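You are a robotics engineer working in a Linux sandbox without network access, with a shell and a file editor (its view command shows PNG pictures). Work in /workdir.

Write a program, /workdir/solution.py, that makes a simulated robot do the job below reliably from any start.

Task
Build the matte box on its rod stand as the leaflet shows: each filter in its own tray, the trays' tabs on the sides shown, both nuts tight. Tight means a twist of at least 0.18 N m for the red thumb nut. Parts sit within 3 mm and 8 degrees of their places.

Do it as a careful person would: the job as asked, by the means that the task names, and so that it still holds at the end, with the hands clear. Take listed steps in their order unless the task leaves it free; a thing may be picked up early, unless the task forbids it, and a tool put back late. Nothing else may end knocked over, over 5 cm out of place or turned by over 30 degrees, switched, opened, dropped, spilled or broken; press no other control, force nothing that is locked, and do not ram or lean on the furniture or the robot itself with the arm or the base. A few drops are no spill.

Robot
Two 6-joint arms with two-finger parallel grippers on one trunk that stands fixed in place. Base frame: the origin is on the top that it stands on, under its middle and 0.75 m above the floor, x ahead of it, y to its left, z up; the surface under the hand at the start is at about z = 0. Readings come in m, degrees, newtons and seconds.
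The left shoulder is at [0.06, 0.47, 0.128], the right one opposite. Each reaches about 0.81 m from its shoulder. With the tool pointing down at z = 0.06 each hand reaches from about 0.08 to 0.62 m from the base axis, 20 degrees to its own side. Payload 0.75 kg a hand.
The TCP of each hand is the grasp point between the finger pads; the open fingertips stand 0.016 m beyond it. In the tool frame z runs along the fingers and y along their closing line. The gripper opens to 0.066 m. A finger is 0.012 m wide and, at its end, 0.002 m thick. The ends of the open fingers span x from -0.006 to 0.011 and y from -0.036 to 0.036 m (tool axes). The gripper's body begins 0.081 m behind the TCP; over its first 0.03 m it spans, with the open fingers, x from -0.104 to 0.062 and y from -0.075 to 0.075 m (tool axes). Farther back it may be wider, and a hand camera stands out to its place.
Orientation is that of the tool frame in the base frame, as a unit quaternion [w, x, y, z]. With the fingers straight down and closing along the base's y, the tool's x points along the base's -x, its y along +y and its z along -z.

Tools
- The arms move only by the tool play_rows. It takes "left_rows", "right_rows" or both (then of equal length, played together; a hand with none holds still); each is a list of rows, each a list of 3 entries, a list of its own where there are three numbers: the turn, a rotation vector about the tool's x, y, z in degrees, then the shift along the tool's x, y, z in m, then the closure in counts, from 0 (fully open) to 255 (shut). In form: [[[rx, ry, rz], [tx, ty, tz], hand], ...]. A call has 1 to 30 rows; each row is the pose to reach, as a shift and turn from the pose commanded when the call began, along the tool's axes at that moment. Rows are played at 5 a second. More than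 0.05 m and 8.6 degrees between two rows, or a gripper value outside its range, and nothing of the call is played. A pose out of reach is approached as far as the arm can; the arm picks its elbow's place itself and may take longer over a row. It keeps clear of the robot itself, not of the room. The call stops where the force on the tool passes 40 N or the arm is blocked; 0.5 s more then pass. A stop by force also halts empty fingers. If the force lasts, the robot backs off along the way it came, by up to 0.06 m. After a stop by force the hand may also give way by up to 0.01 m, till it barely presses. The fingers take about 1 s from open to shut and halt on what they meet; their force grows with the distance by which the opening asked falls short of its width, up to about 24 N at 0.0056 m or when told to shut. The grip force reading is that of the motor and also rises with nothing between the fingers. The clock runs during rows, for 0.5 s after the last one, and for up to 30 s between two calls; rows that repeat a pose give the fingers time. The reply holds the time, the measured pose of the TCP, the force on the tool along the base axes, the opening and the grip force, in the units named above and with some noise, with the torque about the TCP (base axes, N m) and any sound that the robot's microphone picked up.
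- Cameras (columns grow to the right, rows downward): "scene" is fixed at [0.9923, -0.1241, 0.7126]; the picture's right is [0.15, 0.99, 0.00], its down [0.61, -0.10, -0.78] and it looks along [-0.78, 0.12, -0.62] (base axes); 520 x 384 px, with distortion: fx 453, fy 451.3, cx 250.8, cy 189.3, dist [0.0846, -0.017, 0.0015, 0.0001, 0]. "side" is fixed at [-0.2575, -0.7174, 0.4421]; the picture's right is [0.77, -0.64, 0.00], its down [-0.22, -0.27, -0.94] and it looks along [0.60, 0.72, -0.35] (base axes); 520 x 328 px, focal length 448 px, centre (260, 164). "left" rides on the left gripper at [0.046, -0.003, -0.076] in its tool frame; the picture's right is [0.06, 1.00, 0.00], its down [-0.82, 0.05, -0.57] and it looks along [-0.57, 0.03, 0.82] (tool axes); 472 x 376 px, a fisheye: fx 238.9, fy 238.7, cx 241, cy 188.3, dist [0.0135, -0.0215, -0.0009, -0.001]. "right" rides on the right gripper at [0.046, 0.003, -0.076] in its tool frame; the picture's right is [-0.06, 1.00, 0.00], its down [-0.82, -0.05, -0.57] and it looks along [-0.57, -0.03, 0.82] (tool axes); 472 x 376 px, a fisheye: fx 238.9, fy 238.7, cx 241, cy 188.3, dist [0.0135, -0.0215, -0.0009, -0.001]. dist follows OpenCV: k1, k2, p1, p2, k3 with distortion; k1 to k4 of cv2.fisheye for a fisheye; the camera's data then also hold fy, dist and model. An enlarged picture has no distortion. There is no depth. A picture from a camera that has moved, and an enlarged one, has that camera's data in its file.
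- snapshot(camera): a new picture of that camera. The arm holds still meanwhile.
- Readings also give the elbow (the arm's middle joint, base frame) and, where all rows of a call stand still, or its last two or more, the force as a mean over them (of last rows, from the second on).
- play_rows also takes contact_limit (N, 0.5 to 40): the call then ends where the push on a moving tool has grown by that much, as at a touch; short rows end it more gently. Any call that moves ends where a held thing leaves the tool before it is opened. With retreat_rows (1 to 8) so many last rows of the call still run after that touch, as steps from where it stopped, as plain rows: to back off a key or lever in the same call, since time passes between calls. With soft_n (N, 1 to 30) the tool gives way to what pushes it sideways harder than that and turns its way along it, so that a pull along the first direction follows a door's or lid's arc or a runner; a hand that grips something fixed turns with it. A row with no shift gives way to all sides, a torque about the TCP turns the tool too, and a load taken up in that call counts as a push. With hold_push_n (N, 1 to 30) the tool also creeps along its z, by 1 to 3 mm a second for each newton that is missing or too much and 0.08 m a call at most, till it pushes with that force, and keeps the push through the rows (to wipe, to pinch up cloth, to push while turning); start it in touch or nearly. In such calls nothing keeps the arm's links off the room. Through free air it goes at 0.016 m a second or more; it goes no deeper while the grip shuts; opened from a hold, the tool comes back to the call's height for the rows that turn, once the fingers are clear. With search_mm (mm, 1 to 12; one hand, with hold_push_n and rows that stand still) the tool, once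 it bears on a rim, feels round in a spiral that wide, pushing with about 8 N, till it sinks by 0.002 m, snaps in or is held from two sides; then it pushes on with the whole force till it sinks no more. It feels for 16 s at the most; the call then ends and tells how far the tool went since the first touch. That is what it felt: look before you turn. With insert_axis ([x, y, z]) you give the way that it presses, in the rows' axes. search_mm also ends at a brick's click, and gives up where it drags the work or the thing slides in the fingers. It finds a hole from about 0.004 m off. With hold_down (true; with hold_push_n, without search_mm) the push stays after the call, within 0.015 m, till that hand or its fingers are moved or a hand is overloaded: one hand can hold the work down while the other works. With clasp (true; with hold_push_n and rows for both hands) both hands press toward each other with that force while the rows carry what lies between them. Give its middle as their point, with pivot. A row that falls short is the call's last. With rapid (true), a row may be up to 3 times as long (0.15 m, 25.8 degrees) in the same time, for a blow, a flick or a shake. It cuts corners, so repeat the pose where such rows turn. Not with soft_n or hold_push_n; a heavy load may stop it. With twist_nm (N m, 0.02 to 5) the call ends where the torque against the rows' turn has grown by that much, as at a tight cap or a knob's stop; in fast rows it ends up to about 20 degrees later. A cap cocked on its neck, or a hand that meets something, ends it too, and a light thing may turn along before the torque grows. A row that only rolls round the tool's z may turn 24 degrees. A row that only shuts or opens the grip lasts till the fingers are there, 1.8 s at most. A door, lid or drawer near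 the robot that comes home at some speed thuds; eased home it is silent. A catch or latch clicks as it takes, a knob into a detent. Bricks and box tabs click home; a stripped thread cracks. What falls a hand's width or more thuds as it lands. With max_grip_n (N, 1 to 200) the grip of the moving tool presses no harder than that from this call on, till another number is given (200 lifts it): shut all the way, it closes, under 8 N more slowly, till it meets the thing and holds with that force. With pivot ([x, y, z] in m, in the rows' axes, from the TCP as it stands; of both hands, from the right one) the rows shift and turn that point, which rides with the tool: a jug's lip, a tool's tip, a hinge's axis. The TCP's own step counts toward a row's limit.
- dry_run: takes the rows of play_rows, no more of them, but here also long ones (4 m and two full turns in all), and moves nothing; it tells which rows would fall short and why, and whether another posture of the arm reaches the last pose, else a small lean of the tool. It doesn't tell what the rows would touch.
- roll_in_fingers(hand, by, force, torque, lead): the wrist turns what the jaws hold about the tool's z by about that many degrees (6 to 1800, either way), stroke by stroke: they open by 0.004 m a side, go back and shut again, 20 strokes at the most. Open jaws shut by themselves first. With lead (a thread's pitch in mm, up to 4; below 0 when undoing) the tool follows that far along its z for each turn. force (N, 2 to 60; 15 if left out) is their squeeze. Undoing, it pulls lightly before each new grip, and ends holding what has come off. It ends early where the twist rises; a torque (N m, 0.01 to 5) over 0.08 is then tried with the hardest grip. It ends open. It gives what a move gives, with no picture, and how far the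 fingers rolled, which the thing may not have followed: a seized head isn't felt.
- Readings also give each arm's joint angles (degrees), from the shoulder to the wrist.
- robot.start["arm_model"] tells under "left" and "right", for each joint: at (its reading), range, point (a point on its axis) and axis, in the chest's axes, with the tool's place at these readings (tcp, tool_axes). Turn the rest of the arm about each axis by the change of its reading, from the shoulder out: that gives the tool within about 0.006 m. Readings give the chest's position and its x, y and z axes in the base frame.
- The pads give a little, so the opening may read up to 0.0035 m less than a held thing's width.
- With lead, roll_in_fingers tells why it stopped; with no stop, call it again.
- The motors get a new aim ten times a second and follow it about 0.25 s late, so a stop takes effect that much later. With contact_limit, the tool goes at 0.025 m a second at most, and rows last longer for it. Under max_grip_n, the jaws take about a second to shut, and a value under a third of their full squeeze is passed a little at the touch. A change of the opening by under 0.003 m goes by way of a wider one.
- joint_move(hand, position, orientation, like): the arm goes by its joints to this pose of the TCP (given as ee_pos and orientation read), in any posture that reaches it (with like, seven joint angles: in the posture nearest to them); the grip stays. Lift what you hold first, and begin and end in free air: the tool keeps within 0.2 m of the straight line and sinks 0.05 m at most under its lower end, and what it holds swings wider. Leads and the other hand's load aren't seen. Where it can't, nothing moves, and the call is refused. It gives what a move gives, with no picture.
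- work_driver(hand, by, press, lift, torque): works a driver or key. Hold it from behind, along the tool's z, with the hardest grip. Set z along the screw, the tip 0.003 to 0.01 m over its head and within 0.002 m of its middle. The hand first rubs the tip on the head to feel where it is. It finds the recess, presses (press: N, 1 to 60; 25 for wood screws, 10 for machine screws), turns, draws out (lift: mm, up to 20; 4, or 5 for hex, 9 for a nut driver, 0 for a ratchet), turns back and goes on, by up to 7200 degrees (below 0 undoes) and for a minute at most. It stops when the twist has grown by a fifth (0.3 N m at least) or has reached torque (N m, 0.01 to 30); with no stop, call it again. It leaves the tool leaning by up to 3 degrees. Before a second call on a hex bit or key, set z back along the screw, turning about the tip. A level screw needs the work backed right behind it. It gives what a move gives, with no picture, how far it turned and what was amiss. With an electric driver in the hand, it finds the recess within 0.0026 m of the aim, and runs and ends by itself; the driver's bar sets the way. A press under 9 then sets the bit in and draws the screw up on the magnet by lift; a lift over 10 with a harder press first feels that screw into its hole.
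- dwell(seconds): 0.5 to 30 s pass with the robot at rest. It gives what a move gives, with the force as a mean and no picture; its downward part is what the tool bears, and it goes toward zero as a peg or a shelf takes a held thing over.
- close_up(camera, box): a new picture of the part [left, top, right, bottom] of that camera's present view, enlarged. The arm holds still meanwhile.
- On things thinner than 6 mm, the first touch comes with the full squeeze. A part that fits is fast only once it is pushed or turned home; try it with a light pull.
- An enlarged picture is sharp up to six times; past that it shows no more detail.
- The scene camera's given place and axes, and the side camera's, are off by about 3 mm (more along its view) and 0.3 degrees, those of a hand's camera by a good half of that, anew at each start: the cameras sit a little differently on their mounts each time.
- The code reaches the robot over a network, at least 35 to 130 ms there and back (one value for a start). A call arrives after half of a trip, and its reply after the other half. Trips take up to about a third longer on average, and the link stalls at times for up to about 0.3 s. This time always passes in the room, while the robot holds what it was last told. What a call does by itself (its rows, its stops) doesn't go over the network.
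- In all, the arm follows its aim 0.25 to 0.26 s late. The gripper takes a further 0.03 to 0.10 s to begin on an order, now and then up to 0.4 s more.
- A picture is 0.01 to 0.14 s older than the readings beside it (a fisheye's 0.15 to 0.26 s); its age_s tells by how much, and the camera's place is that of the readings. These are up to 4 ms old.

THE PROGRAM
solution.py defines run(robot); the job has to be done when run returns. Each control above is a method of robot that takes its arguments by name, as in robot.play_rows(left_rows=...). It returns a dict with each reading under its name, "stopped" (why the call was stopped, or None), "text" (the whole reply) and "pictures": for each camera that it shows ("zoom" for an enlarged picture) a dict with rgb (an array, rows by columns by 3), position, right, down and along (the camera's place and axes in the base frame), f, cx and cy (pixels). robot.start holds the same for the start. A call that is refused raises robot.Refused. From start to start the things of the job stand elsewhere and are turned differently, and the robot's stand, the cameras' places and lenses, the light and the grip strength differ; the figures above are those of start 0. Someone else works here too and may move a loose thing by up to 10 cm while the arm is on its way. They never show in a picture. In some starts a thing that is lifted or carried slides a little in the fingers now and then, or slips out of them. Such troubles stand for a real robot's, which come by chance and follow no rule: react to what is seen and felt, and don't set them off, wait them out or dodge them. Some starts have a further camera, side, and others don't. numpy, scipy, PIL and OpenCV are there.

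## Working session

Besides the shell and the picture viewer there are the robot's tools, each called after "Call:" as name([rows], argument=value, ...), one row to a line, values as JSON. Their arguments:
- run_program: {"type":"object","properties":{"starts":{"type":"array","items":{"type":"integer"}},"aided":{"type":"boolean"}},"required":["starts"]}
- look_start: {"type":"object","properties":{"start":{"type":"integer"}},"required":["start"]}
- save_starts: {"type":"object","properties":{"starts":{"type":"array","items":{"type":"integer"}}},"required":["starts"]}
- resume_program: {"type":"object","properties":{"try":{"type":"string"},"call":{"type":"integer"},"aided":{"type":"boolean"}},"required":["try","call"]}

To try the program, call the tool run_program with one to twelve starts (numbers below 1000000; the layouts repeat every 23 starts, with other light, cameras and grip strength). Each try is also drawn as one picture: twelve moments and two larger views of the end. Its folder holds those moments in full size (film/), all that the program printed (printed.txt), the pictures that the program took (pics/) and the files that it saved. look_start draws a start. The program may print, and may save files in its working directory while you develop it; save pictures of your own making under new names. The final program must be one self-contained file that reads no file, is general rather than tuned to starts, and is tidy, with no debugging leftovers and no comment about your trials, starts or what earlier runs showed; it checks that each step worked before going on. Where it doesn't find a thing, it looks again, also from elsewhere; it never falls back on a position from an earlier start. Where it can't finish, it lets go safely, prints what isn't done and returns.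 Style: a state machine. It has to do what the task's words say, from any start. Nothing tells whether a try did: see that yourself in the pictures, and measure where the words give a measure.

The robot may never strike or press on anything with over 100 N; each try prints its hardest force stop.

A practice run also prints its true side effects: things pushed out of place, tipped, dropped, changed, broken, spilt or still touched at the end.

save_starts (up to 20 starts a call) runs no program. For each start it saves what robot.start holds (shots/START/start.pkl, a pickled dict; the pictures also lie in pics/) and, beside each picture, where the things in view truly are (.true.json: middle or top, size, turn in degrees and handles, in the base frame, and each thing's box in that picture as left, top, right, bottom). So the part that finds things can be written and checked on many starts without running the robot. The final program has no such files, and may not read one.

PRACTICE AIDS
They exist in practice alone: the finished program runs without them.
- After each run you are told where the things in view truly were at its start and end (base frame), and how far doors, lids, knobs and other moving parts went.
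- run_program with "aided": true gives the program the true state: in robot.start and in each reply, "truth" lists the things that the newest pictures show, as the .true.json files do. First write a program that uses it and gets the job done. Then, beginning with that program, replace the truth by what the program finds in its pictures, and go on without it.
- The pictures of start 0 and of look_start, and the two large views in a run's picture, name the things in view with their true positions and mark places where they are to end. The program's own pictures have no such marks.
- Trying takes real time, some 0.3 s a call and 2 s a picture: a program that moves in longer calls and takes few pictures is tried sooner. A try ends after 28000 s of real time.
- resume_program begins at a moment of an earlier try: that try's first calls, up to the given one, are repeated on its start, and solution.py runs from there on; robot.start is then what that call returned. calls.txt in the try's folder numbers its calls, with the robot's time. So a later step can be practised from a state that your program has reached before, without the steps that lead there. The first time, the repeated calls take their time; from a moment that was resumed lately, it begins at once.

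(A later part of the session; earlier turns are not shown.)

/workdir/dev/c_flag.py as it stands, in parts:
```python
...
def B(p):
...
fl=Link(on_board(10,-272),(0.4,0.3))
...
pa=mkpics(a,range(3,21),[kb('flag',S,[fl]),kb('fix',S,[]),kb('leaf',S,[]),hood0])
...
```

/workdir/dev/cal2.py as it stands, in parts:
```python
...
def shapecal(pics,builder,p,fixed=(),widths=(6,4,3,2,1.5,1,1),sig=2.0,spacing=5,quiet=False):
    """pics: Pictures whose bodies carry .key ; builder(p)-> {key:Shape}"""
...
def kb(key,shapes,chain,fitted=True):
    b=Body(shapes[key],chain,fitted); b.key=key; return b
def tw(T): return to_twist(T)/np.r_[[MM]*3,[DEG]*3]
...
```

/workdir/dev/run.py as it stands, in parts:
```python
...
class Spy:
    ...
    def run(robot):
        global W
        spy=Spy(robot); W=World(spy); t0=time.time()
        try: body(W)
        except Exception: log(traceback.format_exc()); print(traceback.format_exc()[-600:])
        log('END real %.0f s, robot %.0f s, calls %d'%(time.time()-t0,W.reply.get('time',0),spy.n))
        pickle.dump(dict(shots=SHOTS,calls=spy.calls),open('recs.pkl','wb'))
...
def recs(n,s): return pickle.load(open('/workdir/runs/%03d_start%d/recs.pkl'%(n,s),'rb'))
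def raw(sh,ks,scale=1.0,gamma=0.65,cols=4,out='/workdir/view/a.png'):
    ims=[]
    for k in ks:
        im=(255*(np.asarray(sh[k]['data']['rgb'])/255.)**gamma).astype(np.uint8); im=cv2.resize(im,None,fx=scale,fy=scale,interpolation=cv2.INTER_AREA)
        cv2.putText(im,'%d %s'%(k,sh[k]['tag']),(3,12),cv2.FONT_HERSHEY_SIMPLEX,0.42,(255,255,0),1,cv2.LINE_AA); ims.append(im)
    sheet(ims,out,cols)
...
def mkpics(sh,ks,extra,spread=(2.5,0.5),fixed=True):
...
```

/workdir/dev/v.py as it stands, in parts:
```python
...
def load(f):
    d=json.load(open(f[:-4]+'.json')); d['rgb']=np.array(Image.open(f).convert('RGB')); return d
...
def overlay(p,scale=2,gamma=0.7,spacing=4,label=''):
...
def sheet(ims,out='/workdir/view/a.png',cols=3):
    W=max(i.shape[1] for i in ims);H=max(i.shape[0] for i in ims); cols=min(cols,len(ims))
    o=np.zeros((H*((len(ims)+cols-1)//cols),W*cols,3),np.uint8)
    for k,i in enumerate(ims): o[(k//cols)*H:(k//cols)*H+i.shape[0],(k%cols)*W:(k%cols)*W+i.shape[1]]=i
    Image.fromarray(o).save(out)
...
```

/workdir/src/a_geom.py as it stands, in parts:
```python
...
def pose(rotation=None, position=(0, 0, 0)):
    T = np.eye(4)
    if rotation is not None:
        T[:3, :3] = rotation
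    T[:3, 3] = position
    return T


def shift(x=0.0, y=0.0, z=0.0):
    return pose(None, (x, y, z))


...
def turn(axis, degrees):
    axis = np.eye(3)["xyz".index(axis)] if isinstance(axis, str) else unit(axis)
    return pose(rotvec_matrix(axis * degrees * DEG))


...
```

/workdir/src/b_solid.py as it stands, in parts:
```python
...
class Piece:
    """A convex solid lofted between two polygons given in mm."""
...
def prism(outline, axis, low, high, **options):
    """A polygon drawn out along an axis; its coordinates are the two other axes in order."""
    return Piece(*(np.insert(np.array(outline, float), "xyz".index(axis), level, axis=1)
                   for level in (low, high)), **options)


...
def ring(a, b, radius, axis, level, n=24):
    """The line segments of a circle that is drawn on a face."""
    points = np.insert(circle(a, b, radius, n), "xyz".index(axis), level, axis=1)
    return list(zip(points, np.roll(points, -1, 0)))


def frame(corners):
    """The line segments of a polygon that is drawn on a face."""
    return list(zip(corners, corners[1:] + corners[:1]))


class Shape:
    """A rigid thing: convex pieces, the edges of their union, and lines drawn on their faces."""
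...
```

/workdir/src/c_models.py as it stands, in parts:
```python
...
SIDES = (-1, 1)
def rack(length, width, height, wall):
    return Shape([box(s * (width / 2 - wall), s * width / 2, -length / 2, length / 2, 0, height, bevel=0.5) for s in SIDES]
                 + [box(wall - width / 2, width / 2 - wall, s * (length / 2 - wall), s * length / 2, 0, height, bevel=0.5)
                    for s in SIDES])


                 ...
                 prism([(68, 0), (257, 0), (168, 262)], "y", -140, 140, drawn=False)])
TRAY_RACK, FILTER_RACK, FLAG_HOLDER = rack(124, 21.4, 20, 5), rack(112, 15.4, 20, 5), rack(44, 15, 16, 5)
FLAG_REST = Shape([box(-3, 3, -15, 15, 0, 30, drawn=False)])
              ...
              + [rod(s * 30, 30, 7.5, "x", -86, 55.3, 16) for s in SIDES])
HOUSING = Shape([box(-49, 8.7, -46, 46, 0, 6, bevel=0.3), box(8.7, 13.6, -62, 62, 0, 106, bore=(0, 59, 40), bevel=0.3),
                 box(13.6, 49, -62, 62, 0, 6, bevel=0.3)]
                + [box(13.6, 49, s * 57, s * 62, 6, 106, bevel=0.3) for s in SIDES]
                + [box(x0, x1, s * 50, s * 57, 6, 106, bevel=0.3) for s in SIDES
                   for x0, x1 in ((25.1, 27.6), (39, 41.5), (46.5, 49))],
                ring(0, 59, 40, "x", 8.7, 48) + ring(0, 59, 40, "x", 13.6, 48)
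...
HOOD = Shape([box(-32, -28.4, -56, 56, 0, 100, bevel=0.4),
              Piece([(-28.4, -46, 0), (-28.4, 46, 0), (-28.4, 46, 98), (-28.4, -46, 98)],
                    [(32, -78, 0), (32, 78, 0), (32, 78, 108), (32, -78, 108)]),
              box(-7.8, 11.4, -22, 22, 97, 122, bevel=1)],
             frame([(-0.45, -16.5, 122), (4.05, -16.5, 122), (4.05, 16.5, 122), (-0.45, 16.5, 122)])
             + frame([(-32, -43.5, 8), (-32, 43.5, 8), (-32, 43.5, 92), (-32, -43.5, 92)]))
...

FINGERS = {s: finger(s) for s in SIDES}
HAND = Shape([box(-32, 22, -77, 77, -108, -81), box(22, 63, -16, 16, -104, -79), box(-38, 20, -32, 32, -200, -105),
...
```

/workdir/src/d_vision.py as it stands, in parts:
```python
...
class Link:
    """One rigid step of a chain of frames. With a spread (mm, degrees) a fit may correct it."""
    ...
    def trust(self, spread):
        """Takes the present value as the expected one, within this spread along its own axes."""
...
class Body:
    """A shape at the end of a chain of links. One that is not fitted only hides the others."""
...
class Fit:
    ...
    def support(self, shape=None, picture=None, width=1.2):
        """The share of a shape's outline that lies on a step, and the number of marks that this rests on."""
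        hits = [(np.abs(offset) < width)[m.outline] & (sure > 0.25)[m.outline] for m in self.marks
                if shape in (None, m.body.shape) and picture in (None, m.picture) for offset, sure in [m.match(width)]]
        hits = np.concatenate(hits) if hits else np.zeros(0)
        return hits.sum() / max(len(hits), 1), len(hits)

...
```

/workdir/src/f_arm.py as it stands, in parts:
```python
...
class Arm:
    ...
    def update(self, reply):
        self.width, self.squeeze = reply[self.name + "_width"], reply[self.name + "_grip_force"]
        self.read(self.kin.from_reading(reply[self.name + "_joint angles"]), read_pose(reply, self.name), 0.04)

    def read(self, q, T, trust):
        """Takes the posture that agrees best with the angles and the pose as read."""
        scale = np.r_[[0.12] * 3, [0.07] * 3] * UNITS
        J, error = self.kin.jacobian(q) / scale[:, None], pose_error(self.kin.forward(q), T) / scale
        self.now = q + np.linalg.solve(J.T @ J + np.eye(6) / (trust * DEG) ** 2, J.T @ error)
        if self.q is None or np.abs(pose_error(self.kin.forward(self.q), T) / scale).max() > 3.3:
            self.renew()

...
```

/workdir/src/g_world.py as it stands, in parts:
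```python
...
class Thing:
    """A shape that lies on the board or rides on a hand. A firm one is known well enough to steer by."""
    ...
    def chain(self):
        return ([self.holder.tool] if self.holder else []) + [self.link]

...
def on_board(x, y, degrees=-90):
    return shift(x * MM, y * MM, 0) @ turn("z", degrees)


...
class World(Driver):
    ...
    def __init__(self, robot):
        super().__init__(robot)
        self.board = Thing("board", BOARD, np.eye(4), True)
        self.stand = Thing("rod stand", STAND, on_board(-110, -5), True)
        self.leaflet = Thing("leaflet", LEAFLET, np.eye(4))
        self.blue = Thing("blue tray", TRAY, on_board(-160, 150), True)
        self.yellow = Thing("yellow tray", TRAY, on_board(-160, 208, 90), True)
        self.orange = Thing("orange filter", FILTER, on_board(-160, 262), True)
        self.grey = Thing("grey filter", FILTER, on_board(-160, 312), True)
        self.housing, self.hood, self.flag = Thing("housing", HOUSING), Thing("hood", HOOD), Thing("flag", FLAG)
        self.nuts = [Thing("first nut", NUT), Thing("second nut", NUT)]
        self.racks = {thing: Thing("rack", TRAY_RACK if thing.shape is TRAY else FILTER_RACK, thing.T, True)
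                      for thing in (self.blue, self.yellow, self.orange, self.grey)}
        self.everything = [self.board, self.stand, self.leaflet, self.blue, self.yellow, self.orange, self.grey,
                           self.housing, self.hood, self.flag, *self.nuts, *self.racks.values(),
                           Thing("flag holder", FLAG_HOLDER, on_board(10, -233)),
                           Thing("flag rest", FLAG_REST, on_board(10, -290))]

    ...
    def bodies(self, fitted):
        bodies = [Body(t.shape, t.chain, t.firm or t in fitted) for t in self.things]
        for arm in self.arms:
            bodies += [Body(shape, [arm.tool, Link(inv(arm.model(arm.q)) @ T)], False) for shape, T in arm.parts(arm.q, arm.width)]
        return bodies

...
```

View /workdir/view/a.png

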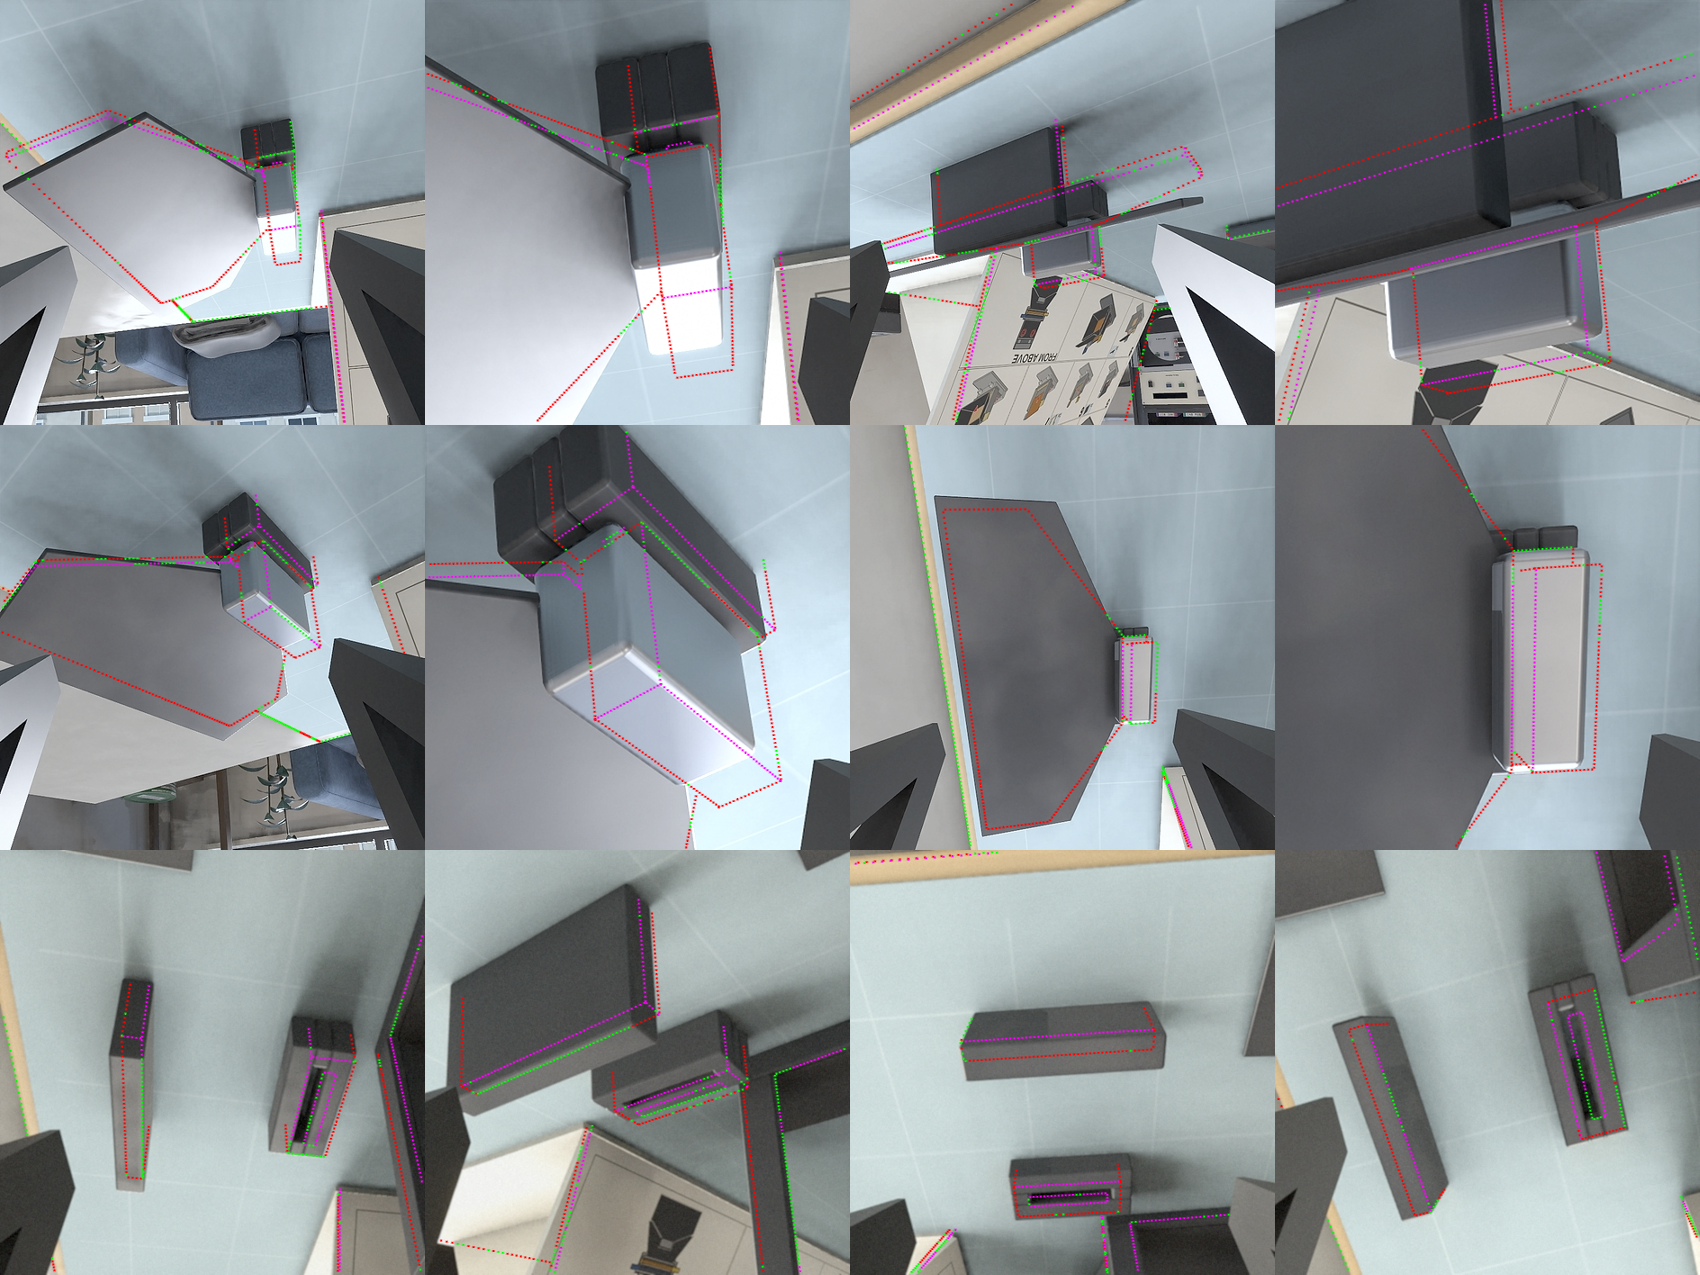

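```bash
cd /workdir && cat > dev/c_flag2.py <<'EOF'
__name__='x'
exec(open('/workdir/dev/c_flag.py').read())
P.update(b0=-44.5,b1=-29.5,bw=19.5,bz0=18,bz1=43,p0=20,pm=3,pz0=22,pz1=45,pt=3,hl=47,hw=19,hh=16,hs=5,hsl=33,ry=-297,rl=60,rw=8,rh=35,hy=-235,lx0=64)
P=shapecal(pa+pb,B,P,fixed=('tt','tw'),widths=(14,12,10,8,6,5,4,3,2,1.5,1.5,1,1),sig=3,spacing=7)
print(tw(inv(fl.expected)@fl.T))
pickle.dump(P,open('/workdir/dev/flagP.pkl','wb'))
sheet([overlay(p,0.9) for p in pa if p.k in(4,5,10,11,16,17,19,20)]+[overlay(p,0.9) for p in pb if p.k in(4,6,8,10)],cols=4)
EOF
python3 dev/c_flag2.py
```

```text
b0=-45.15(0.08), b1=-29.46(0.08), bw=19.87(0.03), bz0=18.54(0.41), bz1=41.17(0.41), p0=23.10(0.10), pm=-3.15(0.10), pz0=23.79(0.41), pz1=48.66(0.42), pt=0.44(0.04), hl=49.44(0.07), hw=21.18(0.05), hh=17.46(0.13), hs=5.53(0.17), hsl=35.38(0.46), ry=-295.19(0.07), rl=59.59(0.11), rw=9.91(0.07), rh=39.04(0.14), hy=-235.19(0.06), lx0=62.59(0.17), lx1=192.74(0.83), lz=256.30(0.71)
[ 0.336  0.091  0.074 -0.126 -0.082 -0.046]
```

View /workdir/view/a.png

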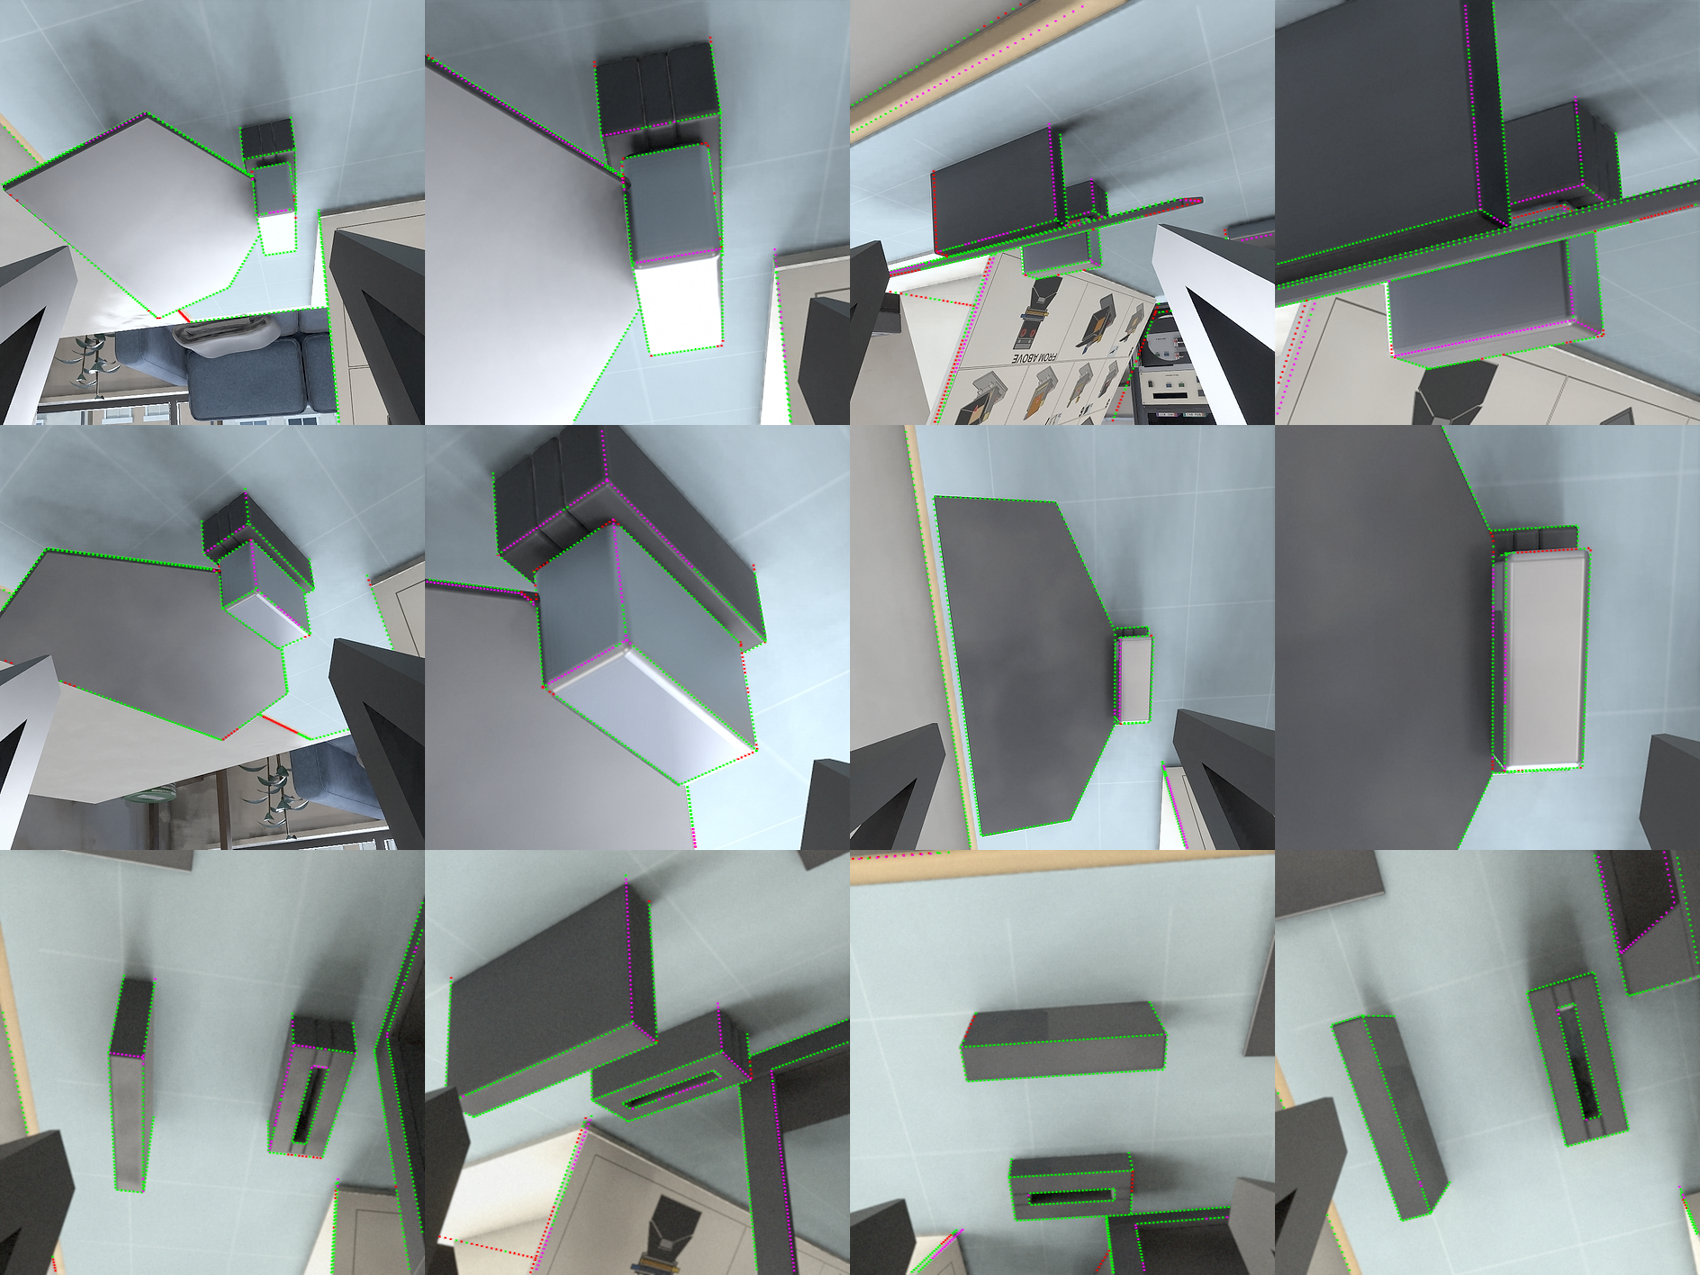

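```bash
cd /workdir && cat > dev/c_flag3.py <<'EOF'
__name__='x'
exec(open('/workdir/dev/c_flag.py').read())
P=pickle.load(open('/workdir/dev/flagP.pkl','rb')); P.update(pt=2.7,pz0=21.5,pz1=45.5,bz0=18,bz1=40.5,tt=2,tw=16,lx1=165,lz=262)
S=B(P)
# fallen flag: search tilt
T0=b[0]['things']['flag'][1]@shift(0,0,.024)
f2=Link(T0); pc=mkpics(b,[11,12,13,14],[kb('flag',S,[f2]),hood12])
best=(-1,)
for ax in range(0,360,20):
    for l in set(p.chain[0] for p in pc): l.T=l.expected
    f2.T=shift(*T0[:3,3])@turn((np.cos(ax*DEG),np.sin(ax*DEG),0),23)@pose(T0[:3,:3])@shift(0,0,-.024); f2.trust((4,4))
    s=Fit(pc,(12,8,5,3,2),10).support(S['flag'])
    if s[0]>best[0]: best=(s[0],f2.T,ax,[l.T for l in [p.chain[0] for p in pc]])
print(best[0],best[2]); f2.T=best[1]; f2.trust((4,4))
for p,T in zip(pc,best[3]): p.chain[0].T=T
shapecal(pa+pb,B,P,fixed=tuple(k for k in P if k not in('lx0',)),widths=(12,8,5,3,2),spacing=9,quiet=True)
P=shapecal(pa+pb+pc,B,P,fixed=('tt','pt'),widths=(5,4,3,2,1.5,1.5,1,1),sig=2,spacing=7)
print(tw(inv(fl.expected)@fl.T), tw(f2.T))
sheet([overlay(p,0.9) for p in pa if p.k in(4,11,16)]+[overlay(p,0.9) for p in pc if p.k in(12,14)]+[overlay(pa[3],0.9)],cols=3)
EOF
python3 dev/c_flag3.py; cp view/a.png view/b.png; python3 -c "
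exec(open('dev/run.py').read())
a=recs(17,0)['shots']; b=recs(17,12)['shots']
raw(a+b,[22,25,28,31,33,35,len(a)+25,len(a)+27,42,43,44,47],0.8,0.55)
"
```

```text
0.7375415282392026 220
b0=-44.87(0.08), b1=-29.20(0.08), bw=19.96(0.03), bz0=17.62(0.16), bz1=40.86(0.16), tw=15.93(0.14), p0=22.26(0.10), pm=-2.71(0.09), pz0=21.76(0.17), pz1=47.09(0.21), hl=49.58(0.07), hw=21.30(0.05), hh=15.85(0.12), hs=5.63(0.18), hsl=35.89(0.46), ry=-295.70(0.07), rl=60.33(0.11), rw=9.97(0.07), rh=38.90(0.13), hy=-235.27(0.06), lx0=64.82(0.15), lx1=170.92(0.78), lz=258.07(0.72)
[ 0.147  0.043 -0.934 -0.531 -0.019  0.001] [-134.967 -338.954  -26.22   -17.317   18.608   86.701]
```

View /workdir/view/b.png

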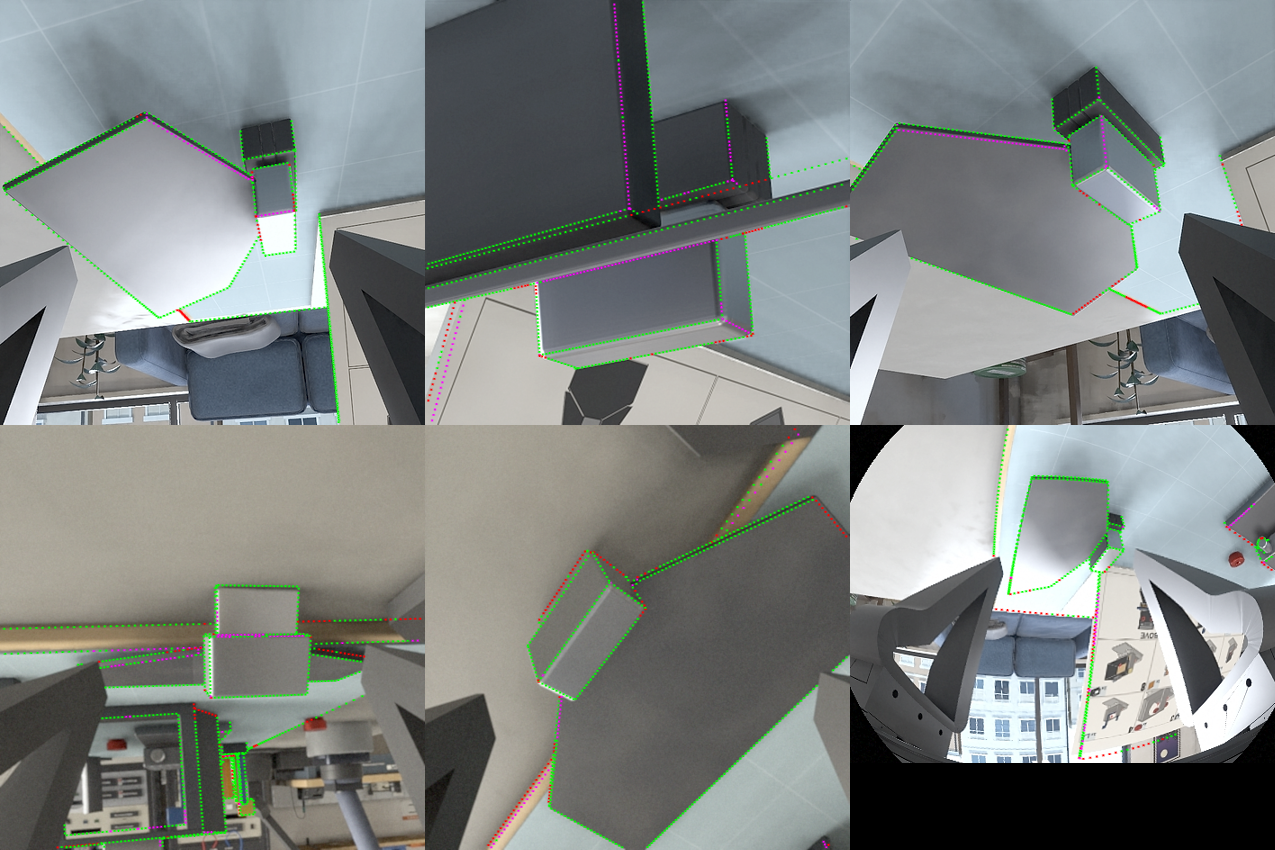

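View /workdir/view/a.png

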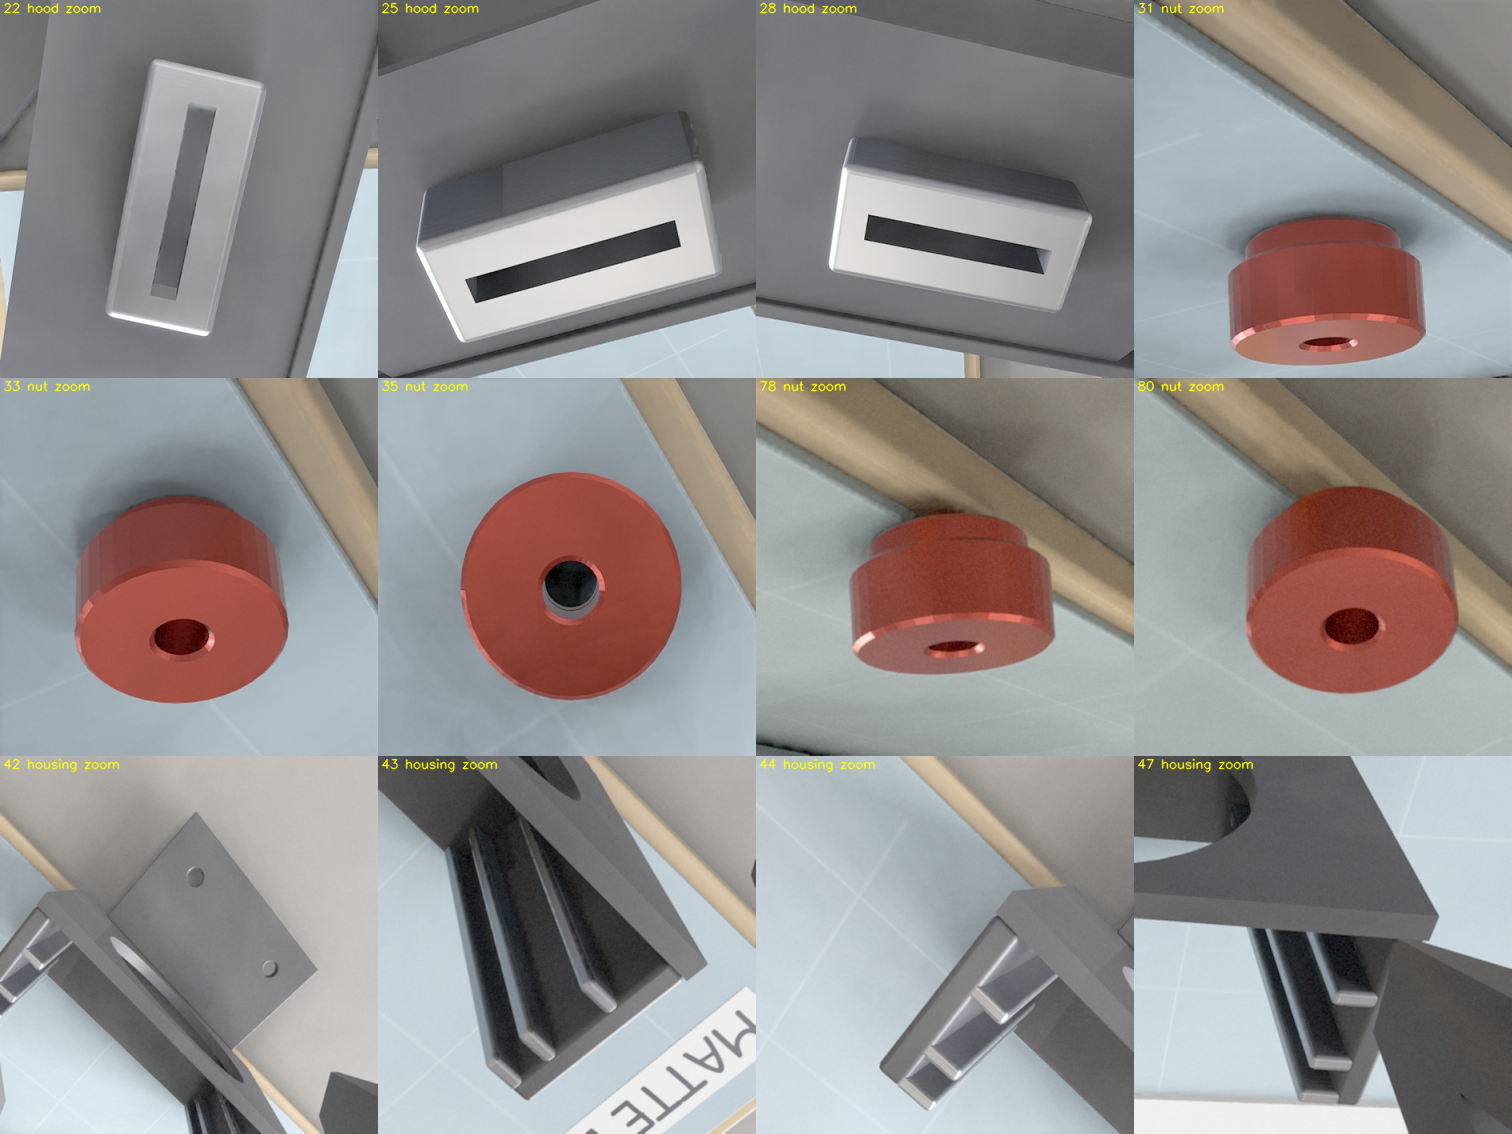

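```bash
cd /workdir && cat > dev/c_hous.py <<'EOF'
exec(open('/workdir/dev/run.py').read())
a=recs(17,0)['shots']; b=recs(17,12)['shots']
P=dict(ft=6,fw=46,bx0=8.7,bx1=13.6,wi=57,wo=62,wz=105.5,ri=50,r3a=25.1,r3b=27.6,r2a=39,r2b=41.5,r1a=46.5,hx=-32,hy=28,hr=3.5,fl=6,bv=0.7,
  sx0=-7.8,sx1=11.4,sw=22,l0=-0.45,l1=4.05,lw=16.5,hf=-28.4,zt0=98,zt1=108,w0=46,fh=100,fwd=56, nh=4,nr=10,nb=3.2,nR=13,nH=14)
def B(p):
    g=type('o',(),p)
    H=Shape([box(-49,g.bx0,-g.fw,g.fw,0,g.ft,bevel=0.2),box(g.bx0,g.bx1,-62,62,0,106,bore=(0,59,40),bevel=0.1),box(g.bx1,49,-g.wo,g.wo,0,g.fl,bevel=0.5)]
      +[box(g.bx1,49,s*g.wi,s*g.wo,g.fl,g.wz,bevel=0.7) for s in SIDES]
      +[box(x0,x1,s*g.ri,s*g.wi,g.fl,g.wz,bevel=0.7) for s in SIDES for x0,x1 in((g.r3a,g.r3b),(g.r2a,g.r2b),(g.r1a,49))],
      ring(0,59,40,'x',g.bx0,48)+ring(0,59,40,'x',g.bx1,48)+ring(g.hx,-g.hy,g.hr,'z',g.ft,12)+ring(g.hx,g.hy,g.hr,'z',g.ft,12))
    D=Shape([box(-32,g.hf,-g.fwd,g.fwd,0,g.fh,bevel=0.4),Piece([(g.hf,-g.w0,0),(g.hf,g.w0,0),(g.hf,g.w0,g.zt0),(g.hf,-g.w0,g.zt0)],[(32,-78,0),(32,78,0),(32,78,g.zt1),(32,-78,g.zt1)]),
        box(g.sx0,g.sx1,-g.sw,g.sw,97,122,bevel=1)],frame([(g.l0,-g.lw,122),(g.l1,-g.lw,122),(g.l1,g.lw,122),(g.l0,g.lw,122)])+frame([(-32,-43.5,8),(-32,43.5,8),(-32,43.5,92),(-32,-43.5,92)]))
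    N=Shape([rod(0,0,g.nR,'z',g.nh,g.nH,bevel=0.6),rod(0,0,g.nr,'z',0,g.nh)],ring(0,0,g.nb,'z',g.nH,12))
    return dict(H=H,D=D,N=N)
S=B(P); pics=[]
def prealign(ps,link,spread):
    Fit([p for p in ps if p.model],(5,3,2,1.5),5)
for sh,kh,kd,kn,nn in((a,range(41,53),range(21,30),range(30,36),None),(b,range(31,43),range(15,24),range(24,30),None)):
    th=sh[0]['things']
    H=kb('H',S,[Link(th['housing'][1],((1.5,1.5,.3),(.2,.2,1)))]); D=kb('D',S,[Link(th['hood'][1],((1.5,1.5,.3),(.2,.2,1)))])
    N=[kb('N',S,[Link(th[n][1],((1.5,1.5,.2),.1))]) for n in('first nut','second nut')]
    for ks in(kh,kd,kn):
        ps=mkpics(sh,[k for k in ks if k<len(sh)],[H,D]+N,(4,0.8))
        for p in ps: p.s=sh
        Fit([p for p in ps if p.model],(6,4,3,2,1.5),5)
        pics+=ps
Fit(pics,(10,7,5,3),9)
P=shapecal(pics,B,P,fixed=('bv',),widths=(6,4,3,2,1.5,1.5,1,1),sig=1.5,spacing=7)
sheet([overlay(p,0.9,0.5) for p in pics if (p.s is a and p.k in(22,25,31,33,42,43,44,47,51))or(p.s is b and p.k in(33,34,37))],cols=4)
EOF
python3 dev/c_hous.py
```

```text
ft=7.24(0.18), fw=45.53(0.05), bx0=8.67(0.03), bx1=13.34(0.03), wi=57.12(0.03), wo=61.59(0.03), wz=105.86(0.04), ri=50.04(0.02), r3a=24.65(0.03), r3b=27.14(0.03), r2a=38.59(0.03), r2b=41.16(0.03), r1a=46.58(0.03), hx=-32.25(0.18), hy=27.38(0.18), hr=3.69(0.13), fl=6.25(0.14), sx0=-7.82(0.03), sx1=11.27(0.03), sw=21.95(0.02), l0=-0.37(0.03), l1=4.32(0.03), lw=16.47(0.05), hf=-28.59(0.02), zt0=97.06(0.09), zt1=108.15(0.06), w0=46.25(0.09), fh=99.51(0.06), fwd=56.14(0.12), nh=3.84(0.08), nr=10.51(0.08), nb=3.41(0.03), nR=13.29(0.02), nH=13.52(0.08)
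```

View /workdir/view/a.png

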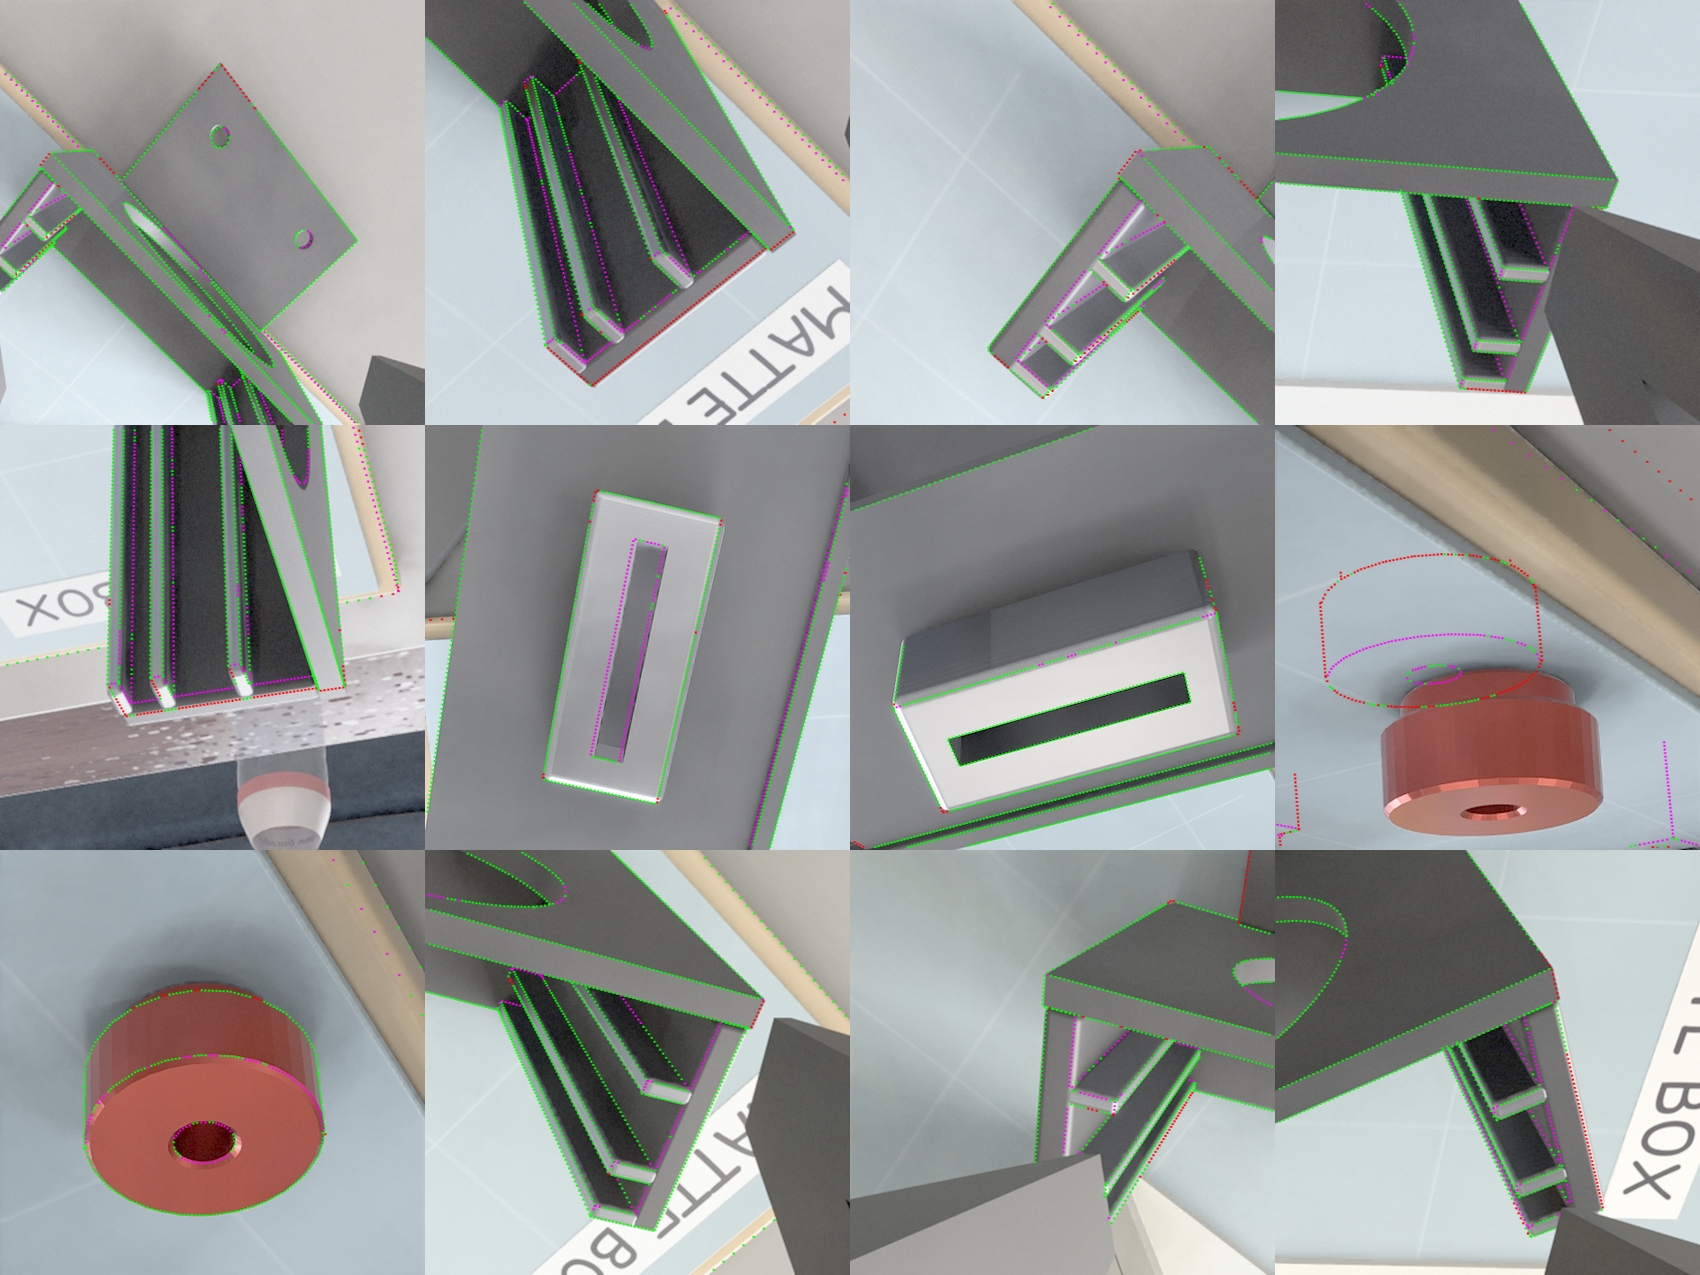

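```bash
cd /workdir && python3 - <<'EOF'
s=open('/workdir/src/c_models.py').read()
a=s.index('TRAY_RACK, FILTER_RACK'); b=s.index('STAND = ')
s=s[:a]+'''TRAY_RACK, FILTER_RACK, FLAG_HOLDER = rack(124, 21.4, 20, 5), rack(112, 15.4, 20, 5), rack(49.6, 21.4, 16, 8)
FLAG_REST = Shape([box(-5, 5, -30, 30, 0, 39, bevel=0.8)])
'''+s[b:]
a=s.index('HOUSING = '); b=s.index('TRAY = ')
s=s[:a]+'''HOUSING = Shape([box(-49, 8.6, -46, 46, 0, 6, bevel=0.2), box(8.6, 13.3, -62, 62, 0, 106, bore=(0, 59, 40), bevel=0.1),
                 box(13.3, 49, -62, 62, 0, 6, bevel=0.5)]
                + [box(13.3, 49, s * 57, s * 62, 6, 106, bevel=0.7) for s in SIDES]
                + [box(x, x + 2.5, s * 50, s * 57, 6, 106, bevel=0.7) for s in SIDES for x in (24.7, 38.6, 46.5)],
                ring(0, 59, 40, "x", 8.6, 48) + ring(0, 59, 40, "x", 13.3, 48)
                + ring(-32, -28, 3.7, "z", 6, 12) + ring(-32, 28, 3.7, "z", 6, 12))
'''+s[b:]
a=s.index('HOOD = '); b=s.index('FINGERS = ')
s=s[:a]+'''HOOD = Shape([box(-32, -28.3, -56, 56, 0, 100, bevel=0.4),
              Piece([(-28.3, -46, 0), (-28.3, 46, 0), (-28.3, 46, 97.3), (-28.3, -46, 97.3)],
                    [(32, -78, 0), (32, 78, 0), (32, 78, 108), (32, -78, 108)]),
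              box(-7.7, 11.4, -22, 22, 97, 122, bevel=1)],
             frame([(-0.45, -16.5, 122), (4.2, -16.5, 122), (4.2, 16.5, 122), (-0.45, 16.5, 122)])
             + frame([(-32, -43.5, 8), (-32, 43.5, 8), (-32, 43.5, 92), (-32, -43.5, 92)]))
FLAG_PLATE = [(-29, -22.5), (-3, -75), (45, -75), (45, 75), (-3, 75), (-29, 22.5)]
FLAG = Shape([box(-45, -29, -20, 20, 17, 40, bevel=1.3), box(-39, -35, -16, 16, 0, 17, bevel=0.5),
              Piece(*([(x, y, z + (x + 29) * 0.32) for x, y in FLAG_PLATE] for z in (22, 24.3)))])
NUT = Shape([rod(0, 0, 13.1, "z", 4, 14, bevel=0.6), rod(0, 0, 10.5, "z", 0, 4)], ring(0, 0, 3.3, "z", 14, 12))

'''+s[b:]
open('/workdir/src/c_models.py','w').write(s)
s=open('/workdir/src/g_world.py').read()
s=s.replace('''Thing("flag holder", FLAG_HOLDER, on_board(10, -233)),''','''Thing("flag holder", FLAG_HOLDER, on_board(10, -235.2), True),''').replace('on_board(10, -290))]','on_board(10, -295.4), True)]')
open('/workdir/src/g_world.py','w').write(s)
EOF
cat > dev/c_board.py <<'EOF'
exec(open('/workdir/dev/run.py').read())
P=dict(bx=260,by=340,bz=-1,mx=256,my=336,lx0=64.8,lx1=171,lz=258,ly=210,lt=3)
def B(p):
    g=type('o',(),p)
    return dict(b=Shape([box(-g.bx,g.bx,-g.by,g.by,-11,g.bz,bevel=2),box(-g.mx,g.mx,-g.my,g.my,g.bz,0)]),
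       l=Shape([prism([(g.lx0,0),(g.lx0+g.lt,0),(g.lx1+g.lt,g.lz),(g.lx1,g.lz)],'y',-g.ly,g.ly)]))
S=B(P); pics=[]
for n,s,bad in((16,0,()),(17,0,(30,31)),(17,12,(30,24,25))):
    sh=recs(n,s)['shots']; th=sh[0]['things']
    ex=[kb('b',S,[]),kb('l',S,[]),Body(HOUSING,[Link(th['housing'][1],((1.,1.,.3),(.2,.2,1)))]),Body(HOOD,[Link(th['hood'][1],((1.,1.,.3),(.2,.2,1)))]),
        Body(FLAG,[Link(th['flag'][1],(1,1))],s==0),Body(FLAG_HOLDER,[Link(on_board(10,-235.2))]),Body(FLAG_REST,[Link(on_board(10,-295.4))])]
    ps=mkpics(sh,[k for k in range(len(sh)) if k not in bad and not(sh[k]['tag'].startswith('nut') and sh[k]['tag'].endswith('zoom'))],ex,(4,0.8))
    for p in ps: p.bodies.pop(0); p.n=(n,s)
    Fit([p for p in ps if p.model],(6,4,3,2,1.5),6); Fit(ps,(8,5,3),12)
    pics+=ps
P=shapecal(pics,B,P,fixed=('lt','bz'),widths=(8,6,4,3,2,1.5,1.5,1),sig=4,spacing=9)
sheet([overlay(p,0.9,0.7) for p in pics if (p.n==(17,0) and p.k in(4,10,19,42,23))or(p.n==(17,12) and p.k in(8,14,32))or(p.n==(16,0) and p.k in(0,2,3,7))],cols=4)
EOF
python3 dev/c_board.py
```

```text
bx=259.84(0.11), by=340.54(0.06), mx=257.54(0.11), my=334.84(0.05), lx0=64.25(0.14), lx1=191.58(0.38), lz=254.16(0.31), ly=210.16(0.07)
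```

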